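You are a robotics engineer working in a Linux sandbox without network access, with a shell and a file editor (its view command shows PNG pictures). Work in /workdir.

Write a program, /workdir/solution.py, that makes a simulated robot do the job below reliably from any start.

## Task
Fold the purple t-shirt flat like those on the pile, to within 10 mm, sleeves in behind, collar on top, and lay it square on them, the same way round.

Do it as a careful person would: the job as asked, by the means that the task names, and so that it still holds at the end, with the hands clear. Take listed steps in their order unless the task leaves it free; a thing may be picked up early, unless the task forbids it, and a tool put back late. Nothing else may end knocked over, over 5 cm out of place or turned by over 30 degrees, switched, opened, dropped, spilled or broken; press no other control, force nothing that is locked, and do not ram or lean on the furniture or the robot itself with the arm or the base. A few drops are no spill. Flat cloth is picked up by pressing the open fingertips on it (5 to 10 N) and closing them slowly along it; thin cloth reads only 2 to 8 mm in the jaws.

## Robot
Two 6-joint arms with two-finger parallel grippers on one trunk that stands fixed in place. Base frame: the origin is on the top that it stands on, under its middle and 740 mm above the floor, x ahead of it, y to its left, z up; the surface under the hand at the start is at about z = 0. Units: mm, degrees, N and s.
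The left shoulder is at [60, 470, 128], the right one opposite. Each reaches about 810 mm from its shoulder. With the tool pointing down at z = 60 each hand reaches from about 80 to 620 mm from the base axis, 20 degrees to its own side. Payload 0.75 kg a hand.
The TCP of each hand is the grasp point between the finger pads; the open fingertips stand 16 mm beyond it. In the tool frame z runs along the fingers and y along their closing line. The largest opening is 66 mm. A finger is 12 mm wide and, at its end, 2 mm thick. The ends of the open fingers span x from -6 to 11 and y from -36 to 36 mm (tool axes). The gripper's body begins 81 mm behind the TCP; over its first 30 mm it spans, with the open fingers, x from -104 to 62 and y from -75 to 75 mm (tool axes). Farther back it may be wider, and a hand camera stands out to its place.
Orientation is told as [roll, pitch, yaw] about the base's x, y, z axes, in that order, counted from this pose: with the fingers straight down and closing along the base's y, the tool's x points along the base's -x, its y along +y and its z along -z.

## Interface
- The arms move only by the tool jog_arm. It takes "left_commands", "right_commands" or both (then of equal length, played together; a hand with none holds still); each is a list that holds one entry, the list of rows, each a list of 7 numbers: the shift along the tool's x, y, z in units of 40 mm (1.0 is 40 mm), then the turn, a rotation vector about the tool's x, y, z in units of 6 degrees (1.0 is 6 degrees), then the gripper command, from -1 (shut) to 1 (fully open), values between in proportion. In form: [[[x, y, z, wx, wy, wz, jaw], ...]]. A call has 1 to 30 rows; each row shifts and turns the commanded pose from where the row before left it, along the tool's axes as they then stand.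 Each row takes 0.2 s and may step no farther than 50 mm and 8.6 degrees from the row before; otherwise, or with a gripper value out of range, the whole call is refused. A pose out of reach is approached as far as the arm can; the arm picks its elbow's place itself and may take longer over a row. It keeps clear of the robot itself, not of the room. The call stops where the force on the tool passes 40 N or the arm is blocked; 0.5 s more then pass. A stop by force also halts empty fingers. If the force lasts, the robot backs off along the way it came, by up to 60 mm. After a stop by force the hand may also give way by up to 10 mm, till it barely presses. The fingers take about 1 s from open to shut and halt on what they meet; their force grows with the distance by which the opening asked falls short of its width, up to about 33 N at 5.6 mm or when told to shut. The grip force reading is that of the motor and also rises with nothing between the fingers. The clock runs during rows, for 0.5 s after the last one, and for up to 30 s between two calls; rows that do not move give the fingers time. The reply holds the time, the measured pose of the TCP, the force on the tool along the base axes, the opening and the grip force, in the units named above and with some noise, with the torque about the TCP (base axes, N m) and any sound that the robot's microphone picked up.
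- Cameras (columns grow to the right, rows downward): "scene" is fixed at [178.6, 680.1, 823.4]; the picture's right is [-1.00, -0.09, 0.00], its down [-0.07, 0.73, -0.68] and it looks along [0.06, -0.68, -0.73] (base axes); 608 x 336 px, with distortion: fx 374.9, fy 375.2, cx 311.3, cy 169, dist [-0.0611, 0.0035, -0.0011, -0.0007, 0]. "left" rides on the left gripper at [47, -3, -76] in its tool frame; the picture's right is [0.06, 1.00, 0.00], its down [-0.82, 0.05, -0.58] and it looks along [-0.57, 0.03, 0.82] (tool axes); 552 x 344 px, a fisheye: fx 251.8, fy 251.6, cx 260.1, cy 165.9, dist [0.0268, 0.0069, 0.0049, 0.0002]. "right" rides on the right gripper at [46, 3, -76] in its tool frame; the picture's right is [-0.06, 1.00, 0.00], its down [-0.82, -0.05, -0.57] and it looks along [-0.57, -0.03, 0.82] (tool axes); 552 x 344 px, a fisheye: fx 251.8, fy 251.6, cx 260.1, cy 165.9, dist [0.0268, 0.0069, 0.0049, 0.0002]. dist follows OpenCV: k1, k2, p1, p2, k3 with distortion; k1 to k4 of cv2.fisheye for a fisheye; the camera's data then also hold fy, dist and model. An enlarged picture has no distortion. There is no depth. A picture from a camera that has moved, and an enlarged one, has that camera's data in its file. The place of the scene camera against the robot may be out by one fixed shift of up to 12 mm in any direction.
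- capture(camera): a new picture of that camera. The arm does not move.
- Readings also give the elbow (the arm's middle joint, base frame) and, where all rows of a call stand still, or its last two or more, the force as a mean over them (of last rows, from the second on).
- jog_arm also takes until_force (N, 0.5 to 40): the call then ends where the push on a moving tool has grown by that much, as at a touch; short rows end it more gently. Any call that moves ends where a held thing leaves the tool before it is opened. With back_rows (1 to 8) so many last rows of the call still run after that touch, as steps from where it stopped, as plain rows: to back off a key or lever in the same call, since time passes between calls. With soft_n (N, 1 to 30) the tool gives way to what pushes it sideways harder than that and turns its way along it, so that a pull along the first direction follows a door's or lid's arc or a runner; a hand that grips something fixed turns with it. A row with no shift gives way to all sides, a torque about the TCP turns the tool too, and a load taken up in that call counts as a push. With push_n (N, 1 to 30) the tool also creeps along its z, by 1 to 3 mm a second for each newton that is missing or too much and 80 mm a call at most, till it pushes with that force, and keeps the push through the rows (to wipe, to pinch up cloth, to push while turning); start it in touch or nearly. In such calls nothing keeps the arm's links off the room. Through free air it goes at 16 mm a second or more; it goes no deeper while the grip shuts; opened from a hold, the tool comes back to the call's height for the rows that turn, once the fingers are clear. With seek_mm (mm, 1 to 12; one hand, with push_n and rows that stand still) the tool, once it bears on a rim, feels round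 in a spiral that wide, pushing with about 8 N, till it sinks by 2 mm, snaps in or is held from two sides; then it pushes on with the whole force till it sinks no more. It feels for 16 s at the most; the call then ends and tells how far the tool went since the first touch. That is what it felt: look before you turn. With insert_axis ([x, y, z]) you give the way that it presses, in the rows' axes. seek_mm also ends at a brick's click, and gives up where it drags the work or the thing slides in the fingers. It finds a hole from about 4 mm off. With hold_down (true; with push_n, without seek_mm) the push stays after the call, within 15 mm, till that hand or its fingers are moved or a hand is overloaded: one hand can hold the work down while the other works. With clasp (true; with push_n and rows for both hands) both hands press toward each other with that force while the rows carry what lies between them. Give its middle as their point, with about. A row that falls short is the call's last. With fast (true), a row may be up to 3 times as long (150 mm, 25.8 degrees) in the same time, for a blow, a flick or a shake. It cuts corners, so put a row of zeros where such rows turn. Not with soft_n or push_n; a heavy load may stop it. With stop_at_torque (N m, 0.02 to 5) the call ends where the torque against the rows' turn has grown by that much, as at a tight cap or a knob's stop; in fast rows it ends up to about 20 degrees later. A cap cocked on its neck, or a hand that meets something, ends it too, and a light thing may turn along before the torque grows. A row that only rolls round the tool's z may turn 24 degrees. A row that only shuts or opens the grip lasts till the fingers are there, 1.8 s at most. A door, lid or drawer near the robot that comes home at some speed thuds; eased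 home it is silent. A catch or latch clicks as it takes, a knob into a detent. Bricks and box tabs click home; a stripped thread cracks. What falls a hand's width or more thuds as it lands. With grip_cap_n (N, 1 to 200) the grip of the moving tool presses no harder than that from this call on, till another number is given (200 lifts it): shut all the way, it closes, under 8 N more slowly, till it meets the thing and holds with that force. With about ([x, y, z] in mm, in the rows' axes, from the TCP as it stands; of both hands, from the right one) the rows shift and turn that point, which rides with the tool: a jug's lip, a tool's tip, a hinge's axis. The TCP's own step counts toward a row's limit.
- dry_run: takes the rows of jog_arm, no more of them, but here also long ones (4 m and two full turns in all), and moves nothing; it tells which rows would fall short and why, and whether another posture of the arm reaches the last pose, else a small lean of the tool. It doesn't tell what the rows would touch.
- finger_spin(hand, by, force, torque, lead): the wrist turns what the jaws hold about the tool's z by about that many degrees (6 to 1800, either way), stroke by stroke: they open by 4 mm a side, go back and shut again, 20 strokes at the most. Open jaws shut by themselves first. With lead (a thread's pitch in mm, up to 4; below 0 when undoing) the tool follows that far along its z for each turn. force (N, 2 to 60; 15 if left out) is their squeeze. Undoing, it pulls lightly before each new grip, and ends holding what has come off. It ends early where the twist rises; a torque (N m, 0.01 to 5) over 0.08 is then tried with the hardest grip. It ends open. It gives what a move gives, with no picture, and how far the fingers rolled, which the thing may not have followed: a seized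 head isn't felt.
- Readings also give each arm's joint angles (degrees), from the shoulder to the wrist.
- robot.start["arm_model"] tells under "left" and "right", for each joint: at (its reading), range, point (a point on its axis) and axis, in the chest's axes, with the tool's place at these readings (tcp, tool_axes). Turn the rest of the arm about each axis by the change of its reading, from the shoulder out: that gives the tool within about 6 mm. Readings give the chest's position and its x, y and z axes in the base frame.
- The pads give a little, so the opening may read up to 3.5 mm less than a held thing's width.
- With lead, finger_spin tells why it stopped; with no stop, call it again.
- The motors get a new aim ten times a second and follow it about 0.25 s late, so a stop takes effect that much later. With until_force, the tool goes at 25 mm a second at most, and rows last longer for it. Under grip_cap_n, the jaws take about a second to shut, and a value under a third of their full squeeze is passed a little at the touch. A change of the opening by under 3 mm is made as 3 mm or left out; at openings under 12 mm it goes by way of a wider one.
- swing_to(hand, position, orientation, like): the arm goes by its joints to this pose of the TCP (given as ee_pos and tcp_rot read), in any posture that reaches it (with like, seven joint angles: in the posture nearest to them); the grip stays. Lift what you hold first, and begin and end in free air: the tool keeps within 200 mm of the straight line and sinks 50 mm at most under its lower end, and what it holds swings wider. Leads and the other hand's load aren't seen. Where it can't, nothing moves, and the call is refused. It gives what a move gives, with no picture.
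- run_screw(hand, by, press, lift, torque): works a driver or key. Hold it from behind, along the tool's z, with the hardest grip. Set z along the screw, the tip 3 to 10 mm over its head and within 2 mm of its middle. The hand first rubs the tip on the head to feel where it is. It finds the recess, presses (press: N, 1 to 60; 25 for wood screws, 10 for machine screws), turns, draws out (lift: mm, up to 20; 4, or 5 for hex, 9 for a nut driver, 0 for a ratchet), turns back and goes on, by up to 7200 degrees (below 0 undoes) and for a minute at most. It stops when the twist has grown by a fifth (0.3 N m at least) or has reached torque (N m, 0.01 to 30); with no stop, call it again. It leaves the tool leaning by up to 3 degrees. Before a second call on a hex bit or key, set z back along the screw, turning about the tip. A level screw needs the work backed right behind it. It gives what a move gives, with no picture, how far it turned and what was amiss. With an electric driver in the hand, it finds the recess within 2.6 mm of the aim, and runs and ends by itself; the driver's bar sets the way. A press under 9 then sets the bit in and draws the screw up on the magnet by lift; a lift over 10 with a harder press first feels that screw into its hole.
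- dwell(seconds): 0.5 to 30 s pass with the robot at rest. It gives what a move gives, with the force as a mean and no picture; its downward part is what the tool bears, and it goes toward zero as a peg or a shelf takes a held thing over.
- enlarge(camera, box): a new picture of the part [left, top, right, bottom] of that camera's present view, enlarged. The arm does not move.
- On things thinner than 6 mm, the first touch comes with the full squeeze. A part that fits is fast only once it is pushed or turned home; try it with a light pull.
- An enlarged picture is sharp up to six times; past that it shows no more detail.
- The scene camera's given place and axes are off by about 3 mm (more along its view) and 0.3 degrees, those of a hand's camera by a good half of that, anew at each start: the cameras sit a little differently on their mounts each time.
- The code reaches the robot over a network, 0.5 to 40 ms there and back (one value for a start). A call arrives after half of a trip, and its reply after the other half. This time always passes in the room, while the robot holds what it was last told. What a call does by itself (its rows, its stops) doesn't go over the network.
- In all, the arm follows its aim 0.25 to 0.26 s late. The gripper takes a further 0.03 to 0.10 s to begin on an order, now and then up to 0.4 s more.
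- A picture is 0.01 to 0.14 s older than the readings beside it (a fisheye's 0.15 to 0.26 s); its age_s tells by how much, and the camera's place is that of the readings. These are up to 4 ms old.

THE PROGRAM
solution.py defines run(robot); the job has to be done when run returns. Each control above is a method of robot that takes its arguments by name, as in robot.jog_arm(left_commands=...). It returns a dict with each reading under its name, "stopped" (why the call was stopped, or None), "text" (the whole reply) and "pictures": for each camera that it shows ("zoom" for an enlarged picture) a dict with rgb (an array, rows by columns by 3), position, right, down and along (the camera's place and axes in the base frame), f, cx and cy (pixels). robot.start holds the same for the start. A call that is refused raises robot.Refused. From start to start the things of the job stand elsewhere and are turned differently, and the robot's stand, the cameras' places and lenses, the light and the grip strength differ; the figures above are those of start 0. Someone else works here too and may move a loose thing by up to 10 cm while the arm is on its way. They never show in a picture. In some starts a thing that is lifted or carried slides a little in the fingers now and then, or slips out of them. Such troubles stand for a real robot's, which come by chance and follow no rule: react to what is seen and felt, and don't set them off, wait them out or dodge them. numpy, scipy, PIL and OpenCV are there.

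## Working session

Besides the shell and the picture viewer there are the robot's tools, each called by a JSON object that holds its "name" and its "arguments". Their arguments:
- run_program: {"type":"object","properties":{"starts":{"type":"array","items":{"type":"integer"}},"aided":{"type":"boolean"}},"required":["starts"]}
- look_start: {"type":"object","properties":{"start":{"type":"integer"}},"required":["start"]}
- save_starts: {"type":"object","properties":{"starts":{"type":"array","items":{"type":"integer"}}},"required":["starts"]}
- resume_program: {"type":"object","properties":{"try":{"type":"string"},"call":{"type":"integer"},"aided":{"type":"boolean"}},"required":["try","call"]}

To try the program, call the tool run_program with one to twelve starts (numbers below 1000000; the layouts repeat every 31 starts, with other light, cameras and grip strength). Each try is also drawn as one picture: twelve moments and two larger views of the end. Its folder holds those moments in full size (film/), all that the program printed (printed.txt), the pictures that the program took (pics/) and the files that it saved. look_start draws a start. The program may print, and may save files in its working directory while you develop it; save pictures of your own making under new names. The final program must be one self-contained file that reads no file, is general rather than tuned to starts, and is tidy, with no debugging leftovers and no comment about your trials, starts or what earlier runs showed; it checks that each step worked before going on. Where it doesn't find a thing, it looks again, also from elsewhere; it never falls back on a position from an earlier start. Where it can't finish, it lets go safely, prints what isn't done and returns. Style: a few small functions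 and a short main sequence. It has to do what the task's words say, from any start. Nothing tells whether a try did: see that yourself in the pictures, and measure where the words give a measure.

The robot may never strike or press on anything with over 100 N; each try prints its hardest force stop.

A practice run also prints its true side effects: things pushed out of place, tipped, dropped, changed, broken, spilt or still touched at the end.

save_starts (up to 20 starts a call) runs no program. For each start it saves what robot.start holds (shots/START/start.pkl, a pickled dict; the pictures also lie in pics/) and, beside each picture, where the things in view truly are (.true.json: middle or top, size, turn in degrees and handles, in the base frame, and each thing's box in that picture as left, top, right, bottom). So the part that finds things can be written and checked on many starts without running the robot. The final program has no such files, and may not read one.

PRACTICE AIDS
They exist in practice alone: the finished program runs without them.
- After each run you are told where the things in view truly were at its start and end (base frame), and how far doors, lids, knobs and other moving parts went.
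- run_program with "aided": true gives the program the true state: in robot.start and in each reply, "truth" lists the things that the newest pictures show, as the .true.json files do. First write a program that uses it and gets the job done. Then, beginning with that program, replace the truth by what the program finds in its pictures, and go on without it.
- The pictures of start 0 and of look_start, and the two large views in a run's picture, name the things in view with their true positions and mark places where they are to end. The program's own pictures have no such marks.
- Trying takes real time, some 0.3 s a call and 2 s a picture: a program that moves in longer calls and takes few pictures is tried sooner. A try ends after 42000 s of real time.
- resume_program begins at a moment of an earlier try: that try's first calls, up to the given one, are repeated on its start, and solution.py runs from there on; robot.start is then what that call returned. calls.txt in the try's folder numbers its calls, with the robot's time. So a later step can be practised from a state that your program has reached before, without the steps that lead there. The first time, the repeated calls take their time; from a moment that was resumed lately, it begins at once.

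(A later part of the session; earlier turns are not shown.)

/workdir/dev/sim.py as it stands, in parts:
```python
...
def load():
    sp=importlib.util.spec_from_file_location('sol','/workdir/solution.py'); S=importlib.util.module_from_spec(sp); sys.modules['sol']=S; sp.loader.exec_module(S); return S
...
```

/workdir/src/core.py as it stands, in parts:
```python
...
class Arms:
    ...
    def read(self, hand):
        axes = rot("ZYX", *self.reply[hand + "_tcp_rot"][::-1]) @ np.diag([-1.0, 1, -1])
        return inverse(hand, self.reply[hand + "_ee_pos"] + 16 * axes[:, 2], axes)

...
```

```bash
cd /workdir/src; cat job3.py
```

```text
# ---------------------------------------------------------------- the job

ROPE_LAID = np.array([[255, 0], [150, 280], [-150, 280], [-255, 0]])
ROPE_X = 345


def rectangle(points, angle):
    """The frame at the middle of the points' bounding box along `angle`, and that box's size."""
    local = Frame(np.zeros(2), angle).local(points)
    low, high = np.percentile(local, [0.3, 99.7], axis=0)
    return Frame(Frame(np.zeros(2), angle).world((low + high) / 2), angle), high - low + CELL


def abreast(way):
    """Both hands' paths from waypoints of x, y and z of their middle, the bearing to the left one and their distance."""
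    rows = spaced(way)
    return {h: np.column_stack([rows[:, :2] + SIDE[h] * rows[:, 4:] / 2 * toward(rows[:, 3]), rows[:, 2], rows[:, 3] - way[0][3]])
            for h in HANDS}


def waypoint(frame, v, z, width):
    """Hands abreast across a garment's frame, whichever way it points."""
    return np.array([*frame.world([0, v]), z, 90 + wrap(frame.angle, 180), width])


def lifted(grips, height):
    """The waypoint of hands that hold these two points at that height."""
    span = grips["left"] - grips["right"]
    return np.array([*(grips["left"] - span / 2), height, bearing(span), norm(span)])


class Job:
    def __init__(self, robot):
        self.arms = Arms(robot)
        self.eyes, self.hands = Eyes(self.arms), Hands(self.arms)

    # ------------------------------------------------------------ looking

    def find_pile(self):
        pictures = []
        for hand in HANDS:
            half = grid(np.linspace(0, 520, 7), SIDE[hand] * np.linspace(0, 460, 6))
            pictures += self.eyes.cover(hand, at_height(half, 0), (450, 620))
        note = self.eyes.chart(pictures, (-300, -600), (700, 600), 50).note()
        if note is None:
            raise Trouble("the pile is not in view")
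        self.measure_pile(self.eyes.calibrate(np.append(note, 50)))

    def pile_chart(self, middle, height):
        hand = "right" if middle[1] < 0 else "left"
        pictures = self.eyes.cover(hand, at_height(middle + grid([-130, 0, 130], [-130, 0, 130]), height), (330, 460))
        return lambda z: self.eyes.chart(pictures, middle - 220, middle + 220, z)

    def measure_pile(self, mark):
        chart_at = self.pile_chart(mark[:2], mark[2])
        marks, chart = chart_at(mark[2]).marks(), chart_at(mark[2] - 7)
        if marks is None:
            raise Trouble("the print on the pile is not in view")
        labels, _ = ndimage.label(ndimage.binary_opening(chart.cloth, iterations=4))
        angle = bearing(marks[1] - marks[2])
        angle += 90 * np.sign(wrap(bearing(marks[0] - marks[1:].mean(0)) - angle))
        self.arms.pile, self.arms.pile_size = rectangle(chart.xy[labels == chart.at(labels, marks[:1])[0]], angle)
        self.arms.pile_top = mark[2] + 3
        print("pile", self.arms.pile, self.arms.pile_size, mark, SPY.thing("folded"))  # DBG
        show(chart, "pile", marks, [self.arms.pile.world(self.arms.pile_size / 2 * [[1, 1], [1, -1], [-1, -1], [-1, 1]])])  # DBG

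    def site(self, outline, x, y, angle):
        """The frame at x, y or farther left in which that outline lies clear of the pile."""
        frames = [Frame(np.array([x, left], float), angle) for left in range(y, 300, 5)]
        return min(frames, key=lambda frame: self.arms.over_pile(frame.world(trace(outline, 10)[0]), 20).sum())

    def choose_bench(self):
        self.bench, self.rope_site = self.site(PATTERN, 505, 95, 160), self.site(ROPE_LAID, 445, 145, 180)
        corners = self.arms.pile.world(self.arms.pile_size / 2 * grid((-1, 1), (-1, 1)))
        self.rope_start = max(-20, (corners[:, 1] + 70 - np.maximum(0, 260 - corners[:, 0])).max())
        print("bench", self.bench, self.rope_site, self.rope_start)  # DBG

    def look(self, points, name="", height=3, before=None):
        """The shirt, looked for round `points` and from there on as far as it goes."""
        pictures = []
        for _ in range(3):
            pictures += self.eyes.cover("left", at_height(points, 0), (430, 600), most=3)
            chart = self.eyes.chart(pictures, (-100, -350), (720, 800), height)
            shirt = Shirt(chart, before)
            points = shirt.edge + 16 * toward(shirt.normals)
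            points = points[(chart.at(chart.seen, points) == 0) & ~self.arms.over_pile(points, 60)]
            if len(points) < 3:
                break
        show(chart, name, lines=[shirt.place(OUTLINE)])  # DBG
        print("shirt", len(pictures), shirt.place([0, 0]), "angle %.0f shear %.0f" % (shirt.course([0, 0], [0, 425]), shear(shirt)), "area", shirt.area, "neck %.2f sh %.2f %.2f hem %.2f sides %.2f %.2f all %.2f" % (shirt.fit(NECK), shirt.fit(SHOULDERS, -1), shirt.fit(SHOULDERS, 1), shirt.fit(HEM), shirt.fit(SIDES, -1), shirt.fit(SIDES, 1), shirt.fits.mean()), shirt.face_up())  # DBG
        save(self)  # DBG
        return shirt

    def look_bench(self, name="", before=None):
        return self.look(self.bench.world(grid(np.linspace(-230, 230, 7), np.linspace(-20, 450, 6))), name, before=before)

    def look_round(self, name):
        return self.look(grid(np.linspace(130, 570, 6), self.rope_start + np.linspace(-40, 600, 7)), name)

    # ------------------------------------------------------------ unfolding

    def tip(self, shirt, score, inset=22):
        """A pinch just inside the point of the edge with the best score, and the bearing from it inward."""
        end = shirt.edge[np.argmax(score)]
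        inward = bearing(shirt.points[norm(shirt.points - end) < 45].mean(0) - end)
        return end + inset * toward(inward), inward

    def drag_out(self, grip, line, length, travel, turns=(0,)):
        """The left hand hangs the shirt from one point and drags it out along the table."""
        start = [ROPE_X, self.rope_start]
        self.rope_end = np.add(start, [0, travel])
        paths = [spaced([[*grip, 0, 0], [*grip, 170, 0], [*start, length + 80, turn], [*start, length + 20, turn], [*self.rope_end, 25, turn]])
                 for turn in turns]
        self.hands.carry(*[{"left": Move(grip, line, path, opening=60, anchored=False, slack=2)} for path in paths])

    def loosen(self, shirt):
        """Draws the heap out, so that a corner trails behind."""
        self.drag_out(*self.tip(shirt, shirt.edge @ toward(70 + 50 * self.steps.count("loosen")), 35), 400, 510)
        self.hands.release(90)
        return self.look_round("loosen")

    def stretch(self, start, hang, widest):
        """Both hands go from the waypoint `start` to `hang`, and apart till the cloth is taut; gives their distance."""
        width = min(start[4], widest)
        self.hands.follow(abreast([start, start + [0, 0, 120, 0, 0], [*hang[:4], width]]))
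        while width < widest:
            way = [[*hang[:4], w] for w in (width, min(width + 30, widest))]
            self.hands.follow(abreast(way), step=12)
            width, reached = way[1][4], norm(self.arms.tip("left") - self.arms.tip("right"))
            print("stretch", width, reached)  # DBG
            if reached < width - 13:
                return reached + 8
        return width

    def lay(self, start, hang, widest, frame, way, stroke, lean=0):
        """Both hands hang up what they hold, stretch it and lay it down along the frame's (v, z) waypoints."""
        width = self.stretch(start, hang, widest)
        snap("hang", "scene")  # DBG
        direction = frame.angle + 180 * (way[-1][0] < way[0][0])
        self.hands.follow(abreast([[*hang[:4], width]] + [waypoint(frame, v, z, width) for v, z in way]), 42, -lean * toward(direction))
        snap("laid", "scene")  # DBG
        self.hands.release(direction, stroke)

    def lay_by_corners(self, shirt):
        """Hangs the shirt by a corner, takes the corner that trails as well and lays out what hangs between them."""
        if self.steps[-2] == "loosen":
            score = norm(shirt.edge - self.rope_end)
        else:
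            score = -cKDTree(shirt.points).query_ball_point(shirt.edge, 50, return_length=True) + 0.3 * shirt.edge[:, 1]
        grip, inward = self.tip(shirt, score)
        self.drag_out(grip, inward + 90, 505, 530, (-180, 180) if self.steps[-2] != "loosen" and shirt.face_up() else (0,))
        around = grid(ROPE_X + np.linspace(-110, 110, 4), self.rope_start + np.linspace(0, 260, 4))
        pictures = self.eyes.cover("right", at_height(around, 0), (330, 520), most=3)
        rope = Shirt(self.eyes.chart(pictures, (100, -200), (600, 480), 5))
        show(rope.chart, "rope")  # DBG
        grip, inward = self.tip(rope, norm(rope.edge - self.rope_end))
        start, hang = lifted({"left": self.rope_end, "right": grip}, 20), waypoint(self.rope_site, 245, 340, 480)
        self.hands.pinch({"right": Move(grip, inward + 90, abreast([start, hang])["right"], opening=60, anchored=False, slack=2)})
        self.lay(start, hang, 520, self.rope_site, ((300, 300), (45, 55), (20, 12)), 0)
        return self.look_round("corners")

    def pair(self, shirt, points):
        """These two points, at u < 0 and u > 0, for the two hands; None if the shirt would end face up that way."""
        collar_near = points[1][1] > points[0][1]
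        if (shirt.face_up() or shirt.fits.mean() > 0.8) and shirt.face_up() == collar_near:
            return None
        return dict(zip(HANDS, points[::-1] if collar_near else points))

    def shoulder_grips(self, shirt):
        distance, near = shirt.tree.query(shirt.place([[-V["su"], 443 - 0.4 * V["su"]], [V["su"], 443 - 0.4 * V["su"]]]))
        if shirt.fit(NECK) > 0.55 and shirt.fit(SHOULDERS) > 0.55 and distance.max() < 35 and shirt.area > 60000:
            return self.pair(shirt, shirt.edge[near] - 30 * toward(shirt.course([0, 300], [0, 425])))

    def hem_grips(self, shirt):
        if shirt.fit(HEM) > 0.6 and min(shirt.fit(SIDES, s) for s in (-1, 1)) > 0.5 and shirt.area > 70000:
            hem = OUTLINE[HEM & shirt.fits, 0]
            return self.pair(shirt, shirt.place([[hem.min() + 10, 28], [hem.max() - 10, 28]]))

    def take(self, grips, line, hang, slack):
        start = lifted(grips, 0)
        paths = abreast([start, hang])
        self.hands.pinch({h: Move(grips[h], line, paths[h], slack=slack) for h in HANDS})
        return start

    def lay_by_shoulders(self, shirt):
        end = 413 - 0.4 * V["su"]
        hang = waypoint(Frame(self.bench.world([0, -45]), 172), 0, end + 85, 290)
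        start = self.take(self.shoulder_grips(shirt), shirt.course([0, 300], [0, 425]), hang, 0.7)
        way = {"glide": ((end - 25, 55), (end, 12)), "drop": ((end - 20, 65), (end - 20, 10), (end, 9))}[V["end"]]
        self.lay(start, hang, 2 * V["su"] + 40, self.bench, ((0, end + 5), *way), V["sstroke"], V["slean"])
        return self.look_bench("shoulders")

    def lay_by_hem(self, shirt):
        hang = waypoint(self.bench, 320, 495, 290)
        start = self.take(self.hem_grips(shirt), shirt.course([0, 100], [0, 0]), hang, 0.5)
        self.lay(start, hang, start[4] + 14, self.bench, ((470, 455), (53, 55), (28, 12)), 25)
        return self.look_bench("hem")

    def is_flat(self, shirt):
        parts = [shirt.fit(HEM), shirt.fit(NECK), shirt.fit(SIDES, -1), shirt.fit(SIDES, 1)]
        askew = abs(wrap(shirt.course([0, 0], [0, 425]) - self.bench.angle))
        return min(parts) > 0.7 and not shirt.face_up() and askew < 20 and abs(shear(shirt)) < 4 + 3 * self.steps[-3:].count("lay_by_shoulders")

    def next_step(self, shirt):
        if self.shoulder_grips(shirt) and self.steps[-4:].count("lay_by_shoulders") < 3:
            return self.lay_by_shoulders
        if self.hem_grips(shirt) and self.steps[-3:].count("lay_by_hem") < 1:
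            return self.lay_by_hem
        if self.steps[-1:] == ["loosen"] or (self.steps and shirt.area > 45000 and self.steps[-2:] != ["lay_by_corners"] * 2):
            return self.lay_by_corners
        return self.loosen

    def unfold(self):
        shirt, self.steps = self.look(grid(np.linspace(50, 350, 4), np.linspace(0, 350, 4)), "heap"), []
        while not self.is_flat(shirt):
            if len(self.steps) >= V["steps"]:
                if shirt.fit(HEM) > 0.6 and self.steps[-1] in ("lay_by_shoulders", "lay_by_hem"):  # DBG
                    return shirt  # DBG
                raise Trouble("the shirt did not come flat")
            step = self.next_step(shirt)
            self.steps.append(step.__name__)
            try:
                shirt = step(shirt)
            except (Trouble, self.arms.robot.Refused) as trouble:
                print("TROUBLE", trouble)
                self.recover()
                shirt = self.look_round("failed")
        return shirt

    def recover(self):
        """Lays down what is held, clear of the pile, lets go and raises both hands."""
        arms = self.arms
        arms.queue, arms.holding = [], set()
        for hand in sorted(HANDS, key=arms.holds):
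            try:
                if arms.opening[hand] == 0 and arms.holds(hand) and arms.tip(hand)[2] > 70:
                    path = spaced([[*arms.tip(hand), 0], [ROPE_X, 150, max(250, arms.tip(hand)[2]), 0], [ROPE_X, 200 + 200 * (hand == "left"), 40, 0]])
                    self.hands.follow({hand: path})
                arms.plan({hand: [self.hands.shifted(hand, arms.aim(hand), [0, 0, 12])]}, {hand: OPEN}, rows=3)
                arms.plan({hand: [self.hands.shifted(hand, arms.aim(hand), [0, 30 * SIDE[hand], max(5, 170 - arms.tip(hand)[2])])]})
                arms.plan({hand: arms.others_away({})[hand]})
                arms.play()
            except (Trouble, arms.robot.Refused) as trouble:
                print("TROUBLE 2", trouble)

    # ------------------------------------------------------------ folding

    def arc(self, grip, target, line, top=0.75, end=9, lean=0, **how):
        """The move that turns the cloth at `grip` over to `target`."""
        part = np.linspace(0, 1, 7)[1:]
        xy = grip + (target - grip) * (0.5 * part + 0.25 - 0.25 * np.cos(np.pi * part))[:, None]
        z = top * norm(target - grip) / 2 * np.sin(np.pi * part) + (end + 0.26 * lean) * part
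        return Move(grip, line, np.column_stack([xy, z, 0 * z]), lean=lean * toward(bearing(grip - target)), **how)

    def flip(self, *choices):
        moves = self.hands.carry(*choices)
        move = next(iter(moves.values()))
        self.hands.release(bearing(move.path[-1, :2] - move.grip), V["stroke"], exact=True)

    def side_move(self, shirt, side, v, fold, along=0, **how):
        u = shirt.reach(side, v) - 30
        line = shirt.course([0, v], [side * 100, v - 25 * (u > 165)])
        return self.arc(shirt.place([side * u, v]), shirt.place([side * (2 * fold - u), v + along]), line, lean=V["lean"], **how)

    def seen_again(self, shirt, name):
        shirt = self.look_bench(name, shirt)
        print("profile", [[round(shirt.reach(side, v)) for v in (15, 60, 120, 200, 280, 340, 385)] for side in (-1, 1)])  # DBG
        return shirt

    def fold_side(self, shirt, side):
        way = V["side"][side > 0]
        print("SIDE", side, way)
        either = lambda *what, **how: [{h: self.side_move(shirt, side, *what, **how)} for h in HANDS]
        if way == "two":
            self.flip({"left": self.side_move(shirt, side, 305, 96, end=12), "right": self.side_move(shirt, side, 20, 88, top=1)})
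            return self.seen_again(shirt, way)
        if way[0] == "c":
            self.flip(*either(20, 88, int(way[1:]), top=1.0))
            shirt = self.seen_again(shirt, way)
            self.flip(*either(305, 96, end=12))
            return self.seen_again(shirt, "cuff")
        self.flip(*either(305, 100, -int(way[1:]), end=12))
        shirt = self.seen_again(shirt, way)
        v = max(range(0, 80, 4), key=lambda v: shirt.reach(side, v) - v / 2) + 18
        self.flip(*either(v, 84, 20 - v, top=1.0))
        return self.seen_again(shirt, "corner")

    def strip_frame(self, shirt):
        angle = min(self.angle + np.arange(-12, 12.1, 0.5), key=lambda a: rectangle(shirt.points, a)[1].prod())
        return rectangle(shirt.points, angle)

    def near_end(self, shirt, frame, u):
        local = frame.local(shirt.points)
        return local[abs(local[:, 0] - u) < 8, 1].min()

    def fold_half(self, shirt):
        frame, size = self.strip_frame(shirt)
        print("strip", frame, size)  # DBG
        moves, inset = {}, V["hinset"]
        for hand in HANDS:
            u = SIDE[hand] * V["hu"]
            grip = frame.world([u, self.near_end(shirt, frame, u) + inset])
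            moves[hand] = self.arc(grip, frame.world([u, size[1] / 2 - V["short"] - inset]), frame.angle + 180, top=0.8, end=20, lean=V["lean"],
                                   opening=inset + 14, slack=0.5, level=2)
        self.flip(moves)
        return self.look(frame.world(grid([-130, 0, 130], [-50, 100, 250])), "half", 8, shirt)

    def transfer(self, shirt):
        frame, size = self.strip_frame(shirt)
        print("package", frame, size)  # DBG
        pile, top, length, inset, width = self.arms.pile, self.arms.pile_top, self.arms.pile_size[1], V["inset"], 2 * V["hu"]
        end = np.mean([self.near_end(shirt, frame, u * width / 2) for u in (-1, 1)])
        hang = size[1] / 2 - end - inset
        paths = abreast([waypoint(frame, end + inset, 0, width), waypoint(frame, -20, hang - 30, width), waypoint(frame, 0, hang + top + 30, width),
                         waypoint(pile, length / 2 + 25, hang + top + 30, width), waypoint(pile, length / 2 + 12, hang + top + 5, width),
                         waypoint(pile, inset - length / 2 + 25, top + 50, width), waypoint(pile, inset - length / 2, top + 12, width)])
        self.hands.carry({h: Move(frame.world([SIDE[h] * width / 2, end + inset]), frame.angle + 180, paths[h], opening=inset + 18, slack=0.5, level=5) for h in HANDS})
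        snap("laid", "scene")  # DBG
        self.hands.release(pile.angle + 180, V["stroke"], exact=True)
        self.show_end("end")

    def show_end(self, name):
        pile, top = self.arms.pile, self.arms.pile_top
        show(self.pile_chart(pile.origin, top)(top + 8), name, lines=[pile.world(self.arms.pile_size / 2 * [[1, 1], [1, -1], [-1, -1], [-1, 1]])])  # DBG
        snap(name, "scene")

    def pat(self):
        pile, arms = self.arms.pile, self.arms
        for uv in ([-50, -85], [50, -85], [50, -20], [-50, -20]):
            move = Move(pile.world(uv), pile.angle + 90, np.array([[*pile.world(uv), 150, 0]]), opening=60, anchored=False, level=arms.pile_top + 8)
            plans, _ = self.hands.prepare({"right": move})
            arms.plan({"right": [inverse("right", at_height(move.grip, arms.pile_top + 60), plans["right"][1])]}, {"right": 60})
            arms.plan({"right": [inverse("right", at_height(move.grip, arms.pile_top + 4), plans["right"][1])]}, step=20)
            arms.play()
            arms.plan({"right": [inverse("right", at_height(move.grip, arms.pile_top + 60), plans["right"][1])]})
        arms.play()
        self.show_end("pat")


def shear(shirt):
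    return wrap(shirt.course([0, 0], [0, 425]) - shirt.course([-100, 220], [100, 220]) - 90)


STARTS = [0, 1, 2, 20, 7, 8, 9, 12, 15, 16, 19, 27]
SIDES_V = [("two", "c0"), ("two", "c30"), ("two", "s30"), ("c15", "s0"), ("two", "c15"), ("s30", "c30")]
V = {}


def job(robot):
    k = STARTS.index(start_no()) if start_no() in STARTS else 0
    V.update(side=SIDES_V[k % 6], steps=6, su=[145, 122][k % 2], end=["glide", "drop"][(k // 2) % 2], sstroke=[25, 10][k // 6], slean=[0, 25, 0][k // 4],
             lean=[0, 28][k // 6], stroke=[20, 5][(k // 3) % 2], hu=[64, 72][(k // 3) % 2], short=[25, 15][k % 2], inset=[32, 44][(k // 2) % 2], hinset=[32, 42][k // 6])
    print(V)
    j = Job(robot)
    j.find_pile()
    j.choose_bench()
    shirt = j.unfold()
    for side in (-1, 1):
        try:
            shirt = j.fold_side(shirt, side)
        except (Trouble, robot.Refused) as trouble:
            print("TROUBLE", trouble)
            j.recover()
            shirt = j.look_bench("failed", shirt)
    j.angle = shirt.course([0, 0], [0, 425])
    j.transfer(j.fold_half(shirt))
    j.pat()
    j.arms.plan(j.arms.others_away({}))
    j.arms.play()
```

```bash
cd /workdir/dev; ls; sed -n 1,80p charts.py; ls /workdir/runs/010_start19/ /workdir/runs/010_start1 /workdir/runs/010_start20| tr '\n' ' '
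```

```text
__pycache__
cal2.py
cal3.py
calib0.py
calib1.py
charts.py
e1.py
e2.py
lib.py
m1.py
maps.py
mock.py
offl.py
sheet.py
sim.py
sites.py
snaps.py
t1.py
t2.py
t3.py
t4.py
truth.pkl
"""charts.py RUN scale ncol [x0,x1,y0,y1] start:pattern ...  -> /tmp/a.png (x up, y left)"""
import sys,glob,pickle,numpy as np,cv2,os,re
run=sys.argv[1]; sc=float(sys.argv[2]); nc=int(sys.argv[3]); win=sys.argv[4]; ims=[]
for a in sys.argv[5:]:
    s,pat=(a.split(':')+['*'])[:2]; r=run
    if '/' in s: r,s=s.split('/')
    d=f'/workdir/runs/{r}_start{s}' if r!='m' else f'/tmp/m_start{s}'
    fs=[f for f in sorted(glob.glob(d+'/c[0-9]*.pkl')) if pat=='*' or re.search(pat,os.path.basename(f)[1:-4])]
    if os.environ.get('LAST'): fs=fs[-int(os.environ['LAST']):]
    for f in fs:
        c=pickle.load(open(f,'rb')); H,W=c['seen'].shape; cell=c.get('cell',2.)
        if win=='all': x0,y0=c['corner']; x1,y1=x0+H*cell,y0+W*cell
        elif win[0]=='c':
            R=float(win[1:]); m=np.concatenate([np.reshape(l,(-1,2)) for l in c['lines']]) if c['lines'] else np.array([c['corner']+np.array([H,W])*cell/2]); m=(m.min(0)+m.max(0))/2; x0,x1,y0,y1=m[0]-R,m[0]+R,m[1]-R,m[1]+R
        else: x0,x1,y0,y1=map(float,win.split(','))
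        h,w=int((x1-x0)*sc),int((y1-y0)*sc)
        M=np.float32([[-1/sc/cell,0,(y1-c['corner'][1])/cell],[0,-1/sc/cell,(x1-c['corner'][0])/cell]])
        src=c['rgb'][:,:,::-1]
        if sc*cell<0.8: src=cv2.GaussianBlur(src,(0,0),0.35/(sc*cell))
        im=cv2.warpAffine(src,M,(w,h),flags=cv2.WARP_INVERSE_MAP|cv2.INTER_LINEAR)
        g=float(os.environ.get('GAM',0.8)); im=(255*(im/255.)**g).astype(np.uint8)
        px=lambda p:np.c_[(y1-np.atleast_2d(p)[:,1])*sc,(x1-np.atleast_2d(p)[:,0])*sc].round().astype(np.int32)
        if not os.environ.get('NOL'):
            for l in c['lines']: cv2.polylines(im,[px(l)],True,(0,200,0),1)
        for m in c['marks']: cv2.drawMarker(im,tuple(px(m)[0]),(0,255,255),0,9)
        if not os.environ.get('NOG'):
            log=open(d+'/log.txt').read().split('== chart '+os.path.basename(f)[1:-4])[1].split('== chart')[0]
            for g in re.findall(r"'(left|right)': \(array\(\[\s*(-?\d+)\.,\s*(-?\d+)\.\]\), (-?\d+)",log):
                p=np.array(g[1:3],float); e=np.array([np.cos(np.radians(float(g[3]))),np.sin(np.radians(float(g[3])))])
                col=(0,255,255) if g[0]=='left' else (255,0,255); cv2.line(im,tuple(px(p)[0]),tuple(px(p+35*e)[0]),col,1); cv2.circle(im,tuple(px(p)[0]),3,col,1)
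        t=c['truth']
        if t and not os.environ.get('NOT'):
            for k,p in enumerate(t['own_corners']+[t['neck']]): cv2.circle(im,tuple(px(p)[0]),2,[(0,0,255),(0,128,255),(255,255,0),(0,255,0),(255,255,255)][k],-1)
        if c['pile'] and os.environ.get('PILE'):
            p=c['pile']; a=np.radians(p['yaw']); R=np.array([[np.cos(a),np.sin(a)],[-np.sin(a),np.cos(a)]])
            cv2.polylines(im,[px(np.array([[1,1],[1,-1],[-1,-1],[-1,1]])*[94.5,114.5]@R+p['centre'][:2])],True,(0,0,255),1)
        n=f"{s} {os.path.basename(f)[1:-4]}"+(f" z{t['top_z']:.0f}" if t else '')
        cv2.putText(im,n,(2,11),0,0.4,(0,0,0),3); cv2.putText(im,n,(2,11),0,0.4,(0,255,255),1); ims.append(im)
    if os.environ.get('ROW'):
        while len(ims)%nc: ims.append(np.zeros_like(ims[0]))
h=max(i.shape[0] for i in ims); w=max(i.shape[1] for i in ims)
ims=[np.pad(i,((0,h-i.shape[0]+1),(0,w-i.shape[1]+1),(0,0))) for i in ims]
while len(ims)%nc: ims.append(np.zeros_like(ims[0]))
cv2.imwrite(os.environ.get('OUT','/tmp/a.png'),np.vstack([np.hstack(ims[i:i+nc]) for i in range(0,len(ims),nc)]))
/workdir/runs/010_start1: c01_pile.pkl c02_heap.pkl c03_loosen.pkl c04_rope.pkl c05_corners.pkl c06_shoulders.pkl c07_two.pkl c08_c30.pkl c09_cuff.pkl c10_half.pkl c11_end.pkl c12_pat.pkl calls.txt film film.png log.txt pics printed.txt s112.state s127.state s141.state s152.state s163.state s55.state s69.state s95.state solution.py  /workdir/runs/010_start19/: c01_pile.pkl c02_heap.pkl c03_loosen.pkl c04_rope.pkl c05_corners.pkl c06_rope.pkl c07_corners.pkl c08_shoulders.pkl c09_two.pkl c10_c15.pkl c11_cuff.pkl calls.txt film film.png log.txt pics printed.txt s127.state s144.state s157.state s171.state s182.state s59.state s73.state s99.state solution.py  /workdir/runs/010_start20: c01_pile.pkl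 c02_heap.pkl c03_loosen.pkl c04_rope.pkl c05_corners.pkl c06_failed.pkl c07_shoulders.pkl c08_hem.pkl c09_c15.pkl c10_cuff.pkl c11_s0.pkl c12_failed.pkl c13_half.pkl c14_end.pkl c15_pat.pkl calls.txt film film.png log.txt pics printed.txt s118.state s136.state s153.state s164.state s175.state s186.state s196.state s208.state s53.state s67.state s97.state solution.py 
```

View /workdir/start0/pics/000_scene.png

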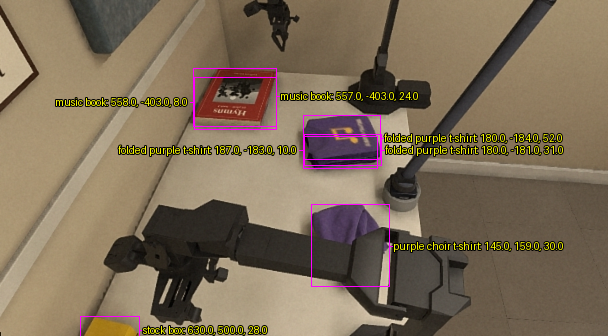

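```bash
cd /workdir/dev; NOT=1 NOL=1 ROW=1 python charts.py 010 0.62 5 30,600,-100,480 '19:0[89]|1[01]' '1:0[6-9]|10' '2:0[7-9]|1[01]' '27:0[6-9]|1[01]'
```

```text
(no output)
```

View /tmp/a.png

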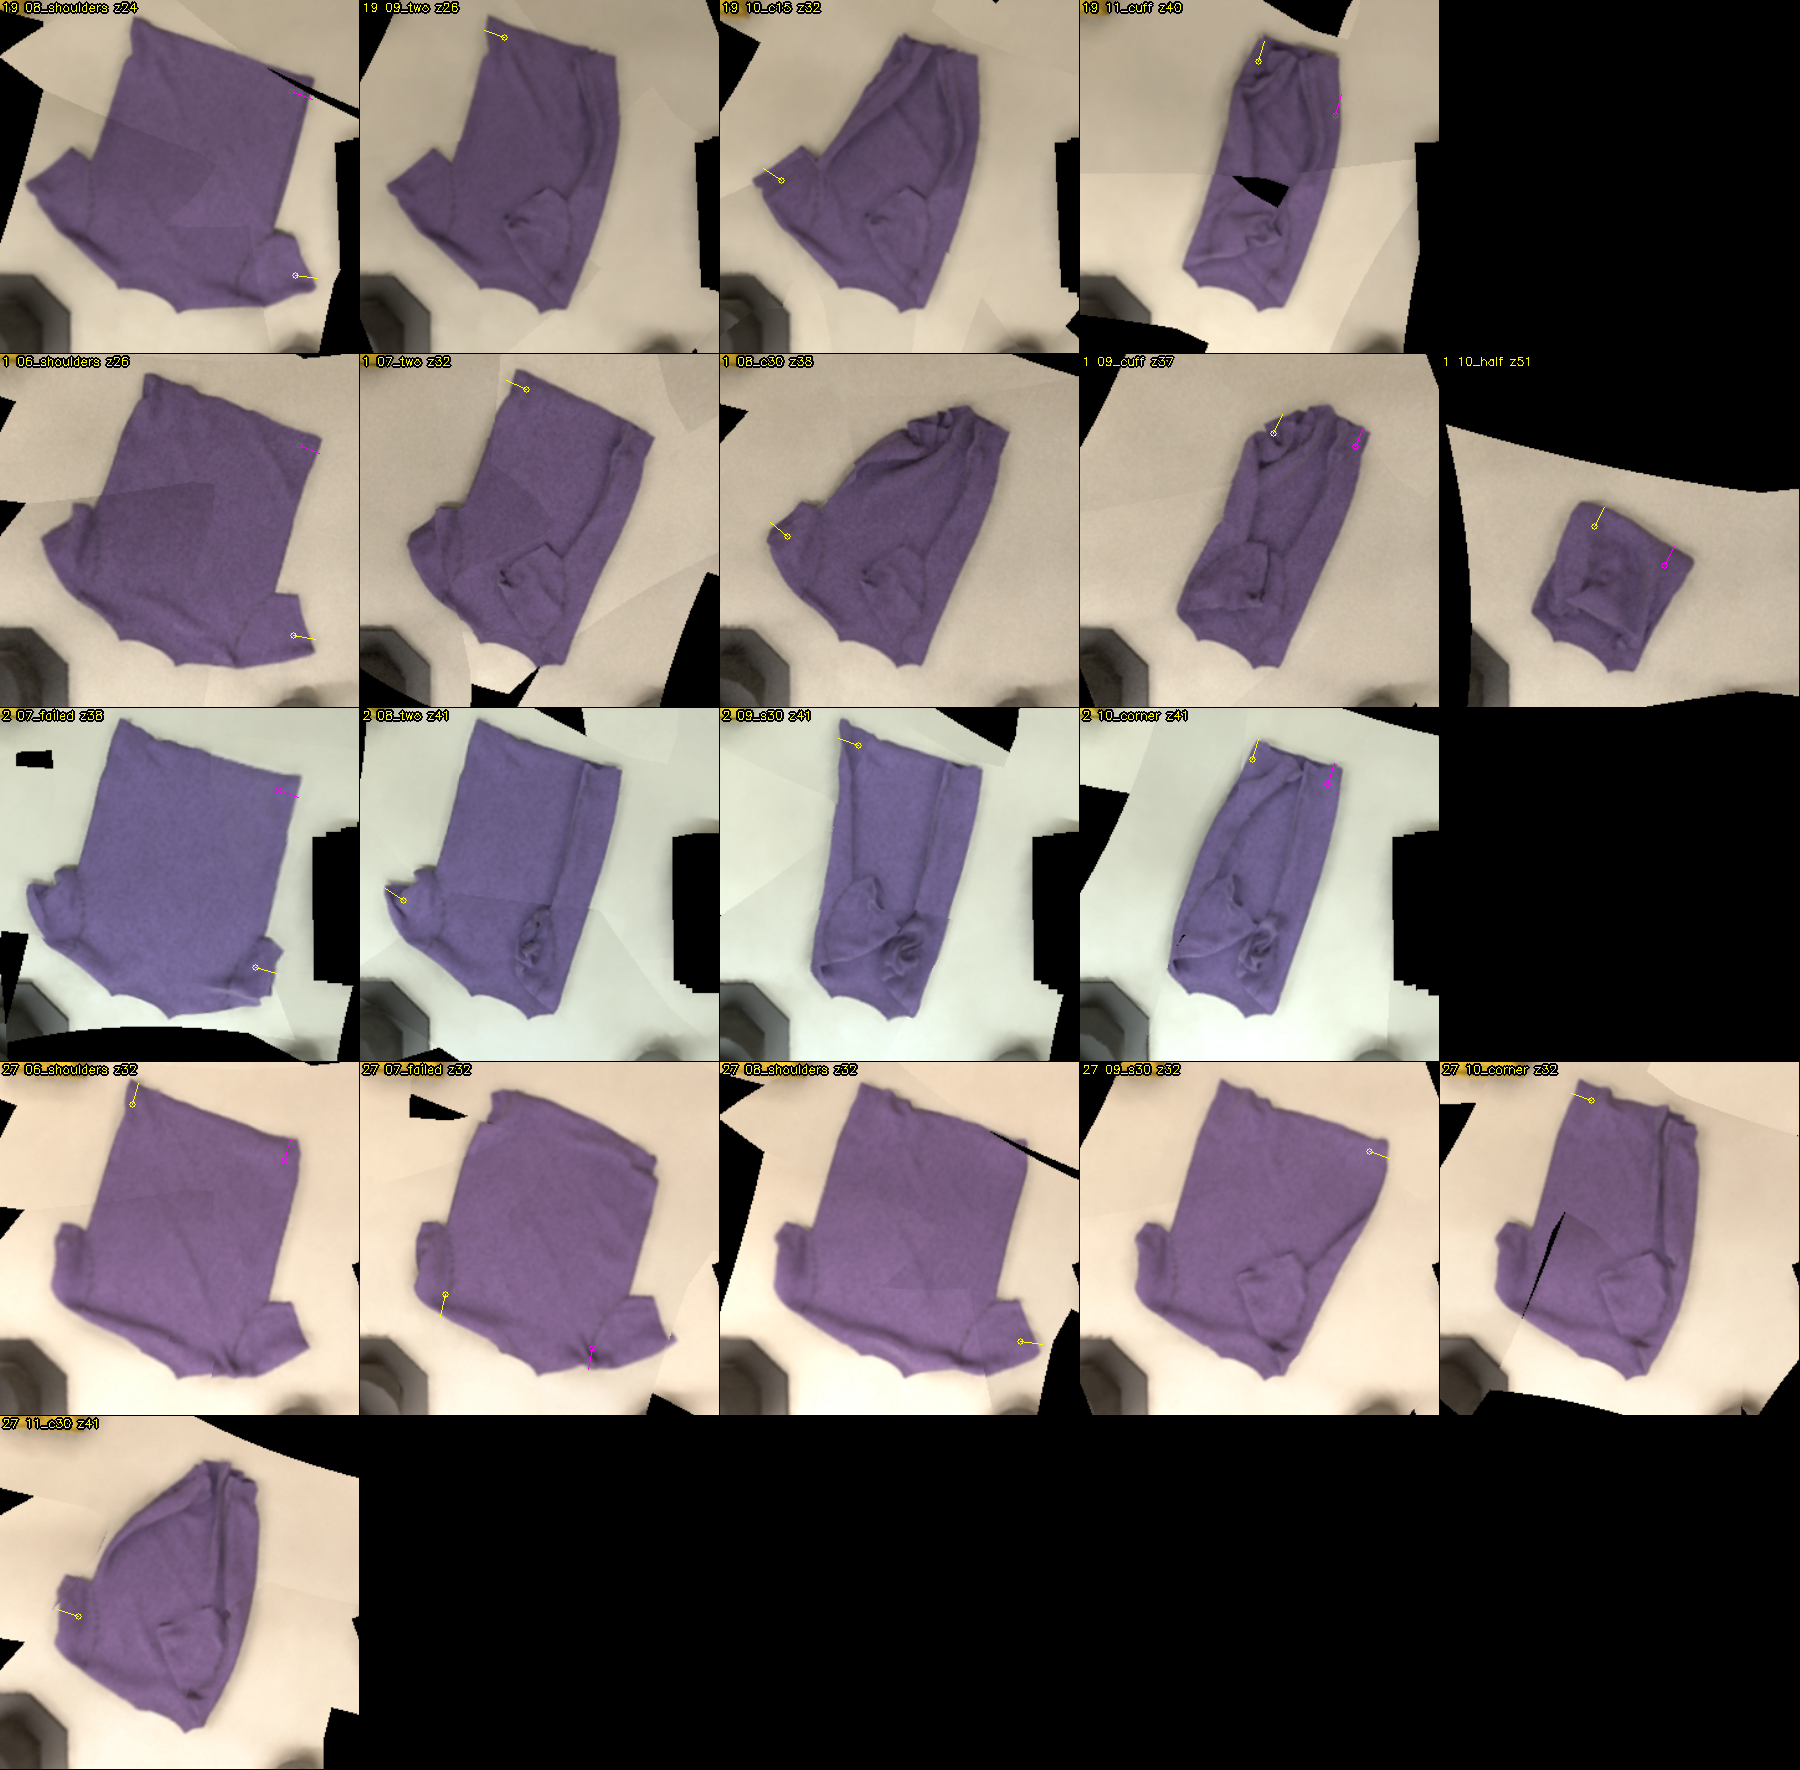

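```bash
cd /workdir/dev; NOT=1 PILE=1 python charts.py 010 1.2 4 c170 '1:pile|half|end' '9:half|end' '20:half|end'; python - <<'E'
import pickle
c=pickle.load(open('/workdir/runs/010_start1/c11_end.pkl','rb')); print(c['truth']); print(c['pile'])
E
```

```text
{'name': 'purple choir t-shirt', 'centre': [264.0, -283.0, 73.0], 'corners': [[354.0, -150.0, 46.0], [168.0, -190.0, 67.0], [153.0, -380.0, 73.0], [355.0, -383.0, 69.0]], 'top_z': 104.0, 'own_corners': [[324.0, -199.0, 66.0], [304.0, -379.0, 22.0], [333.0, -302.0, 79.0], [367.0, -205.0, 63.0]], 'lies_open': 0.34, 'neck': [374.0, -314.0, 65.0]}
{'name': 'folded purple t-shirt', 'centre': [259.0, -279.0, 52.0], 'size': [189.0, 229.0, 21.0], 'yaw': -94.0, 'tilt': 0, 'foot_top_z': [42.0, 62.0]}
```

View /tmp/a.png

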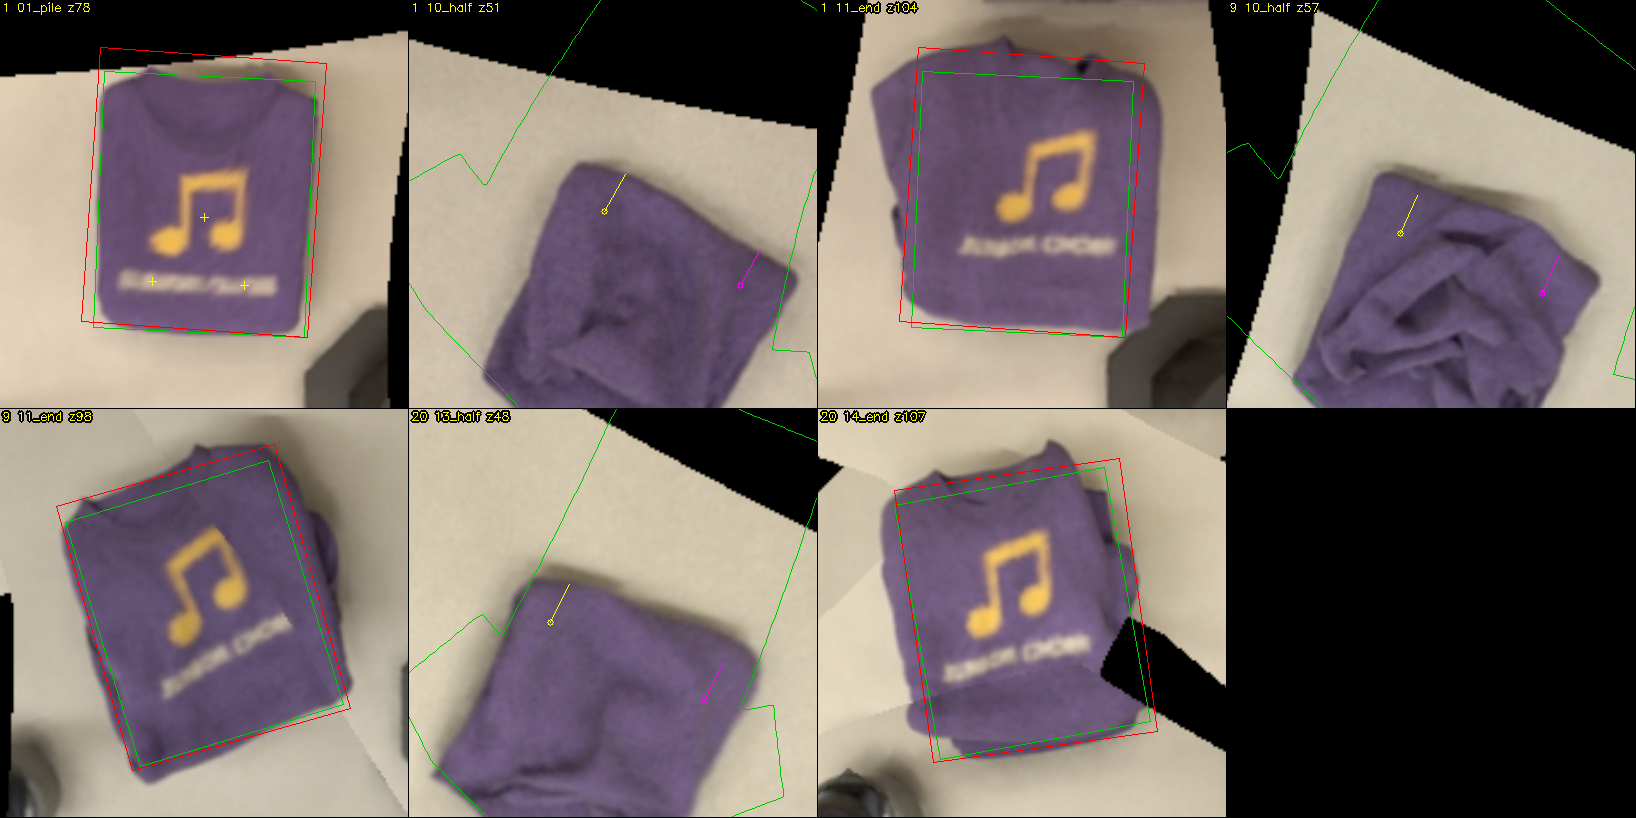

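```bash
cd /workdir/runs; python - <<'E'
import glob,re,collections
R=collections.defaultdict(list)
for f in sorted(glob.glob('*/log.txt')):
    t=open(f).read()
    m=re.findall(r'dt=([\d.]+) real=(\d+)',t)
    if m:
        dt=sum(float(a) for a,b in m); re_=sum(float(b) for a,b in m)
        R[f[:3]].append((len(m),round(dt),round(re_),round(re_/dt,1)))
for k,v in R.items(): print(k,len(v),v[:6])
E
sed -n 1,400p /workdir/runs/010_start1/log.txt | grep '^#' | awk '{print $1,$2,$3,$4,$5}' | sed 's/<.*t=/ t=/' | tr '\n' ';' | cut -c1-3800
```

```text
006 12 [(39, 93, 1548, 16.6), (38, 89, 1532, 17.2), (35, 83, 1337, 16.2), (39, 87, 1380, 15.9), (76, 170, 1245, 7.3), (77, 184, 1589, 8.6)]
007 6 [(26, 90, 60, 0.7), (46, 157, 99, 0.6), (48, 164, 102, 0.6), (50, 173, 106, 0.6), (47, 160, 103, 0.6), (36, 127, 81, 0.6)]
008 12 [(97, 343, 2241, 6.5), (25, 80, 57, 0.7), (26, 86, 65, 0.8), (109, 420, 2533, 6.0), (107, 386, 2319, 6.0), (26, 79, 60, 0.8)]
009 12 [(125, 386, 2400, 6.2), (48, 160, 621, 3.9), (117, 370, 2281, 6.2), (122, 388, 2507, 6.5), (122, 381, 2357, 6.2), (130, 394, 2584, 6.6)]
010 12 [(112, 339, 2408, 7.1), (107, 327, 2478, 7.6), (125, 389, 2790, 7.2), (110, 345, 2951, 8.6), (96, 307, 2543, 8.3), (110, 324, 2413, 7.4)]
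#1 take t=3.2 real=2;#3 take t=1.9 real=1;#5 take t=4.2 real=3;#7 take t=2.4 real=2;#9 take t=5.9 real=4;#11 take t=3.0 real=2;#13 take t=2.3 real=2;#15 take t=2.4 real=2;#17 take t=2.6 real=2;#19 take t=1.9 real=2;#21 take t=6.6 real=5;#22 take t=1.2 real=1;#24 take t=2.9 real=2;#26 take t=3.0 real=2;#28 take t=2.0 real=1;#30 take t=6.8 real=5;#32 take t=3.0 real=2;#34 take t=3.7 real=3;#36 take t=2.4 real=2;#38 take t=4.0 real=3;#40 take t=2.8 real=2;#42 take t=2.1 real=2;#44 take t=3.4 real=2;#46 take t=3.4 real=2;#48 take t=3.2 real=2;#50 take t=3.1 real=2;#52 take t=3.7 real=3;#54 take t=3.0 real=2;#56 touch t=6.3 real=12;#57 touch t=1.2 real=24;#58 pinch t=5.9 real=198;#60 carry t=6.6 real=173;#61 carry t=1.3 real=36;#63 rise t=2.0 real=38;#64 take t=3.0 real=6;#66 take t=2.1 real=2;#68 take t=2.4 real=2;#70 touch t=4.1 real=3;#71 touch t=1.2 real=10;#72 pinch t=2.7 real=56;#74 carry t=6.6 real=128;#75 carry t=2.1 real=46;#76 take t=3.7 real=81;#78 touch t=6.4 real=122;#79 touch t=1.2 real=25;#80 pinch t=5.9 real=126;#82 follow t=2.7 real=63;#83 follow t=0.9 real=21;#84 follow t=1.0 real=21;#85 follow t=0.9 real=21;#87 follow t=3.2 real=66;#91 rise t=2.2 real=44;#92 take t=4.0 real=5;#94 take t=2.2 real=1;#96 touch t=5.4 real=4;#97 touch t=1.1 real=7;#98 pinch t=2.2 real=47;#101 follow t=4.2 real=81;#102 follow t=0.9 real=13;#104 follow t=4.4 real=69;#108 rise t=2.2 real=32;#109 take t=4.4 real=3;#111 take t=2.0 real=2;#113 touch t=7.2 real=6;#114 touch t=1.2 real=7;#115 pinch t=2.1 real=43;#118 carry t=2.3 real=50;#121 rise t=3.1 real=61;#122 take t=3.9 real=11;#124 take t=4.2 real=3;#126 take t=1.9 real=1;#128 touch t=7.1 real=5;#129 touch t=2.4 real=2;#130 touch t=1.3 real=10;#131 pinch t=2.1 real=37;#133 carry t=1.6 real=27;#135 rise t=2.6 real=49;#136 take t=2.5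 real=9;#138 take t=1.8 real=1;#140 take t=2.6 real=2;#142 touch t=4.4 real=3;#143 touch t=1.3 real=13;#144 pinch t=2.1 real=46;#146 carry t=1.8 real=30;#148 rise t=2.6 real=30;#149 take t=3.3 real=2;#151 take t=2.6 real=1;#153 touch t=4.4 real=3;#154 touch t=1.3 real=9;#155 pinch t=2.2 real=28;#158 carry t=2.8 real=31;#161 rise t=2.6 real=32;#162 take t=4.7 real=3;#164 touch t=5.1 real=6;#165 touch t=1.1 real=14;#166 pinch t=2.1 real=39;#169 carry t=6.2 real=84;#173 rise t=2.8 real=44;#174 take t=4.8 real=4;#177 pat t=6.0 real=7;#178 pat t=2.2 real=18;#179 pat t=1.9 real=20;#180 pat t=2.2 real=19;#181 pat t=0.9 real=10;#182 take t=2.2 real=3;#184 take t=2.3 real=1;#187  t=2.9 real=1;
```

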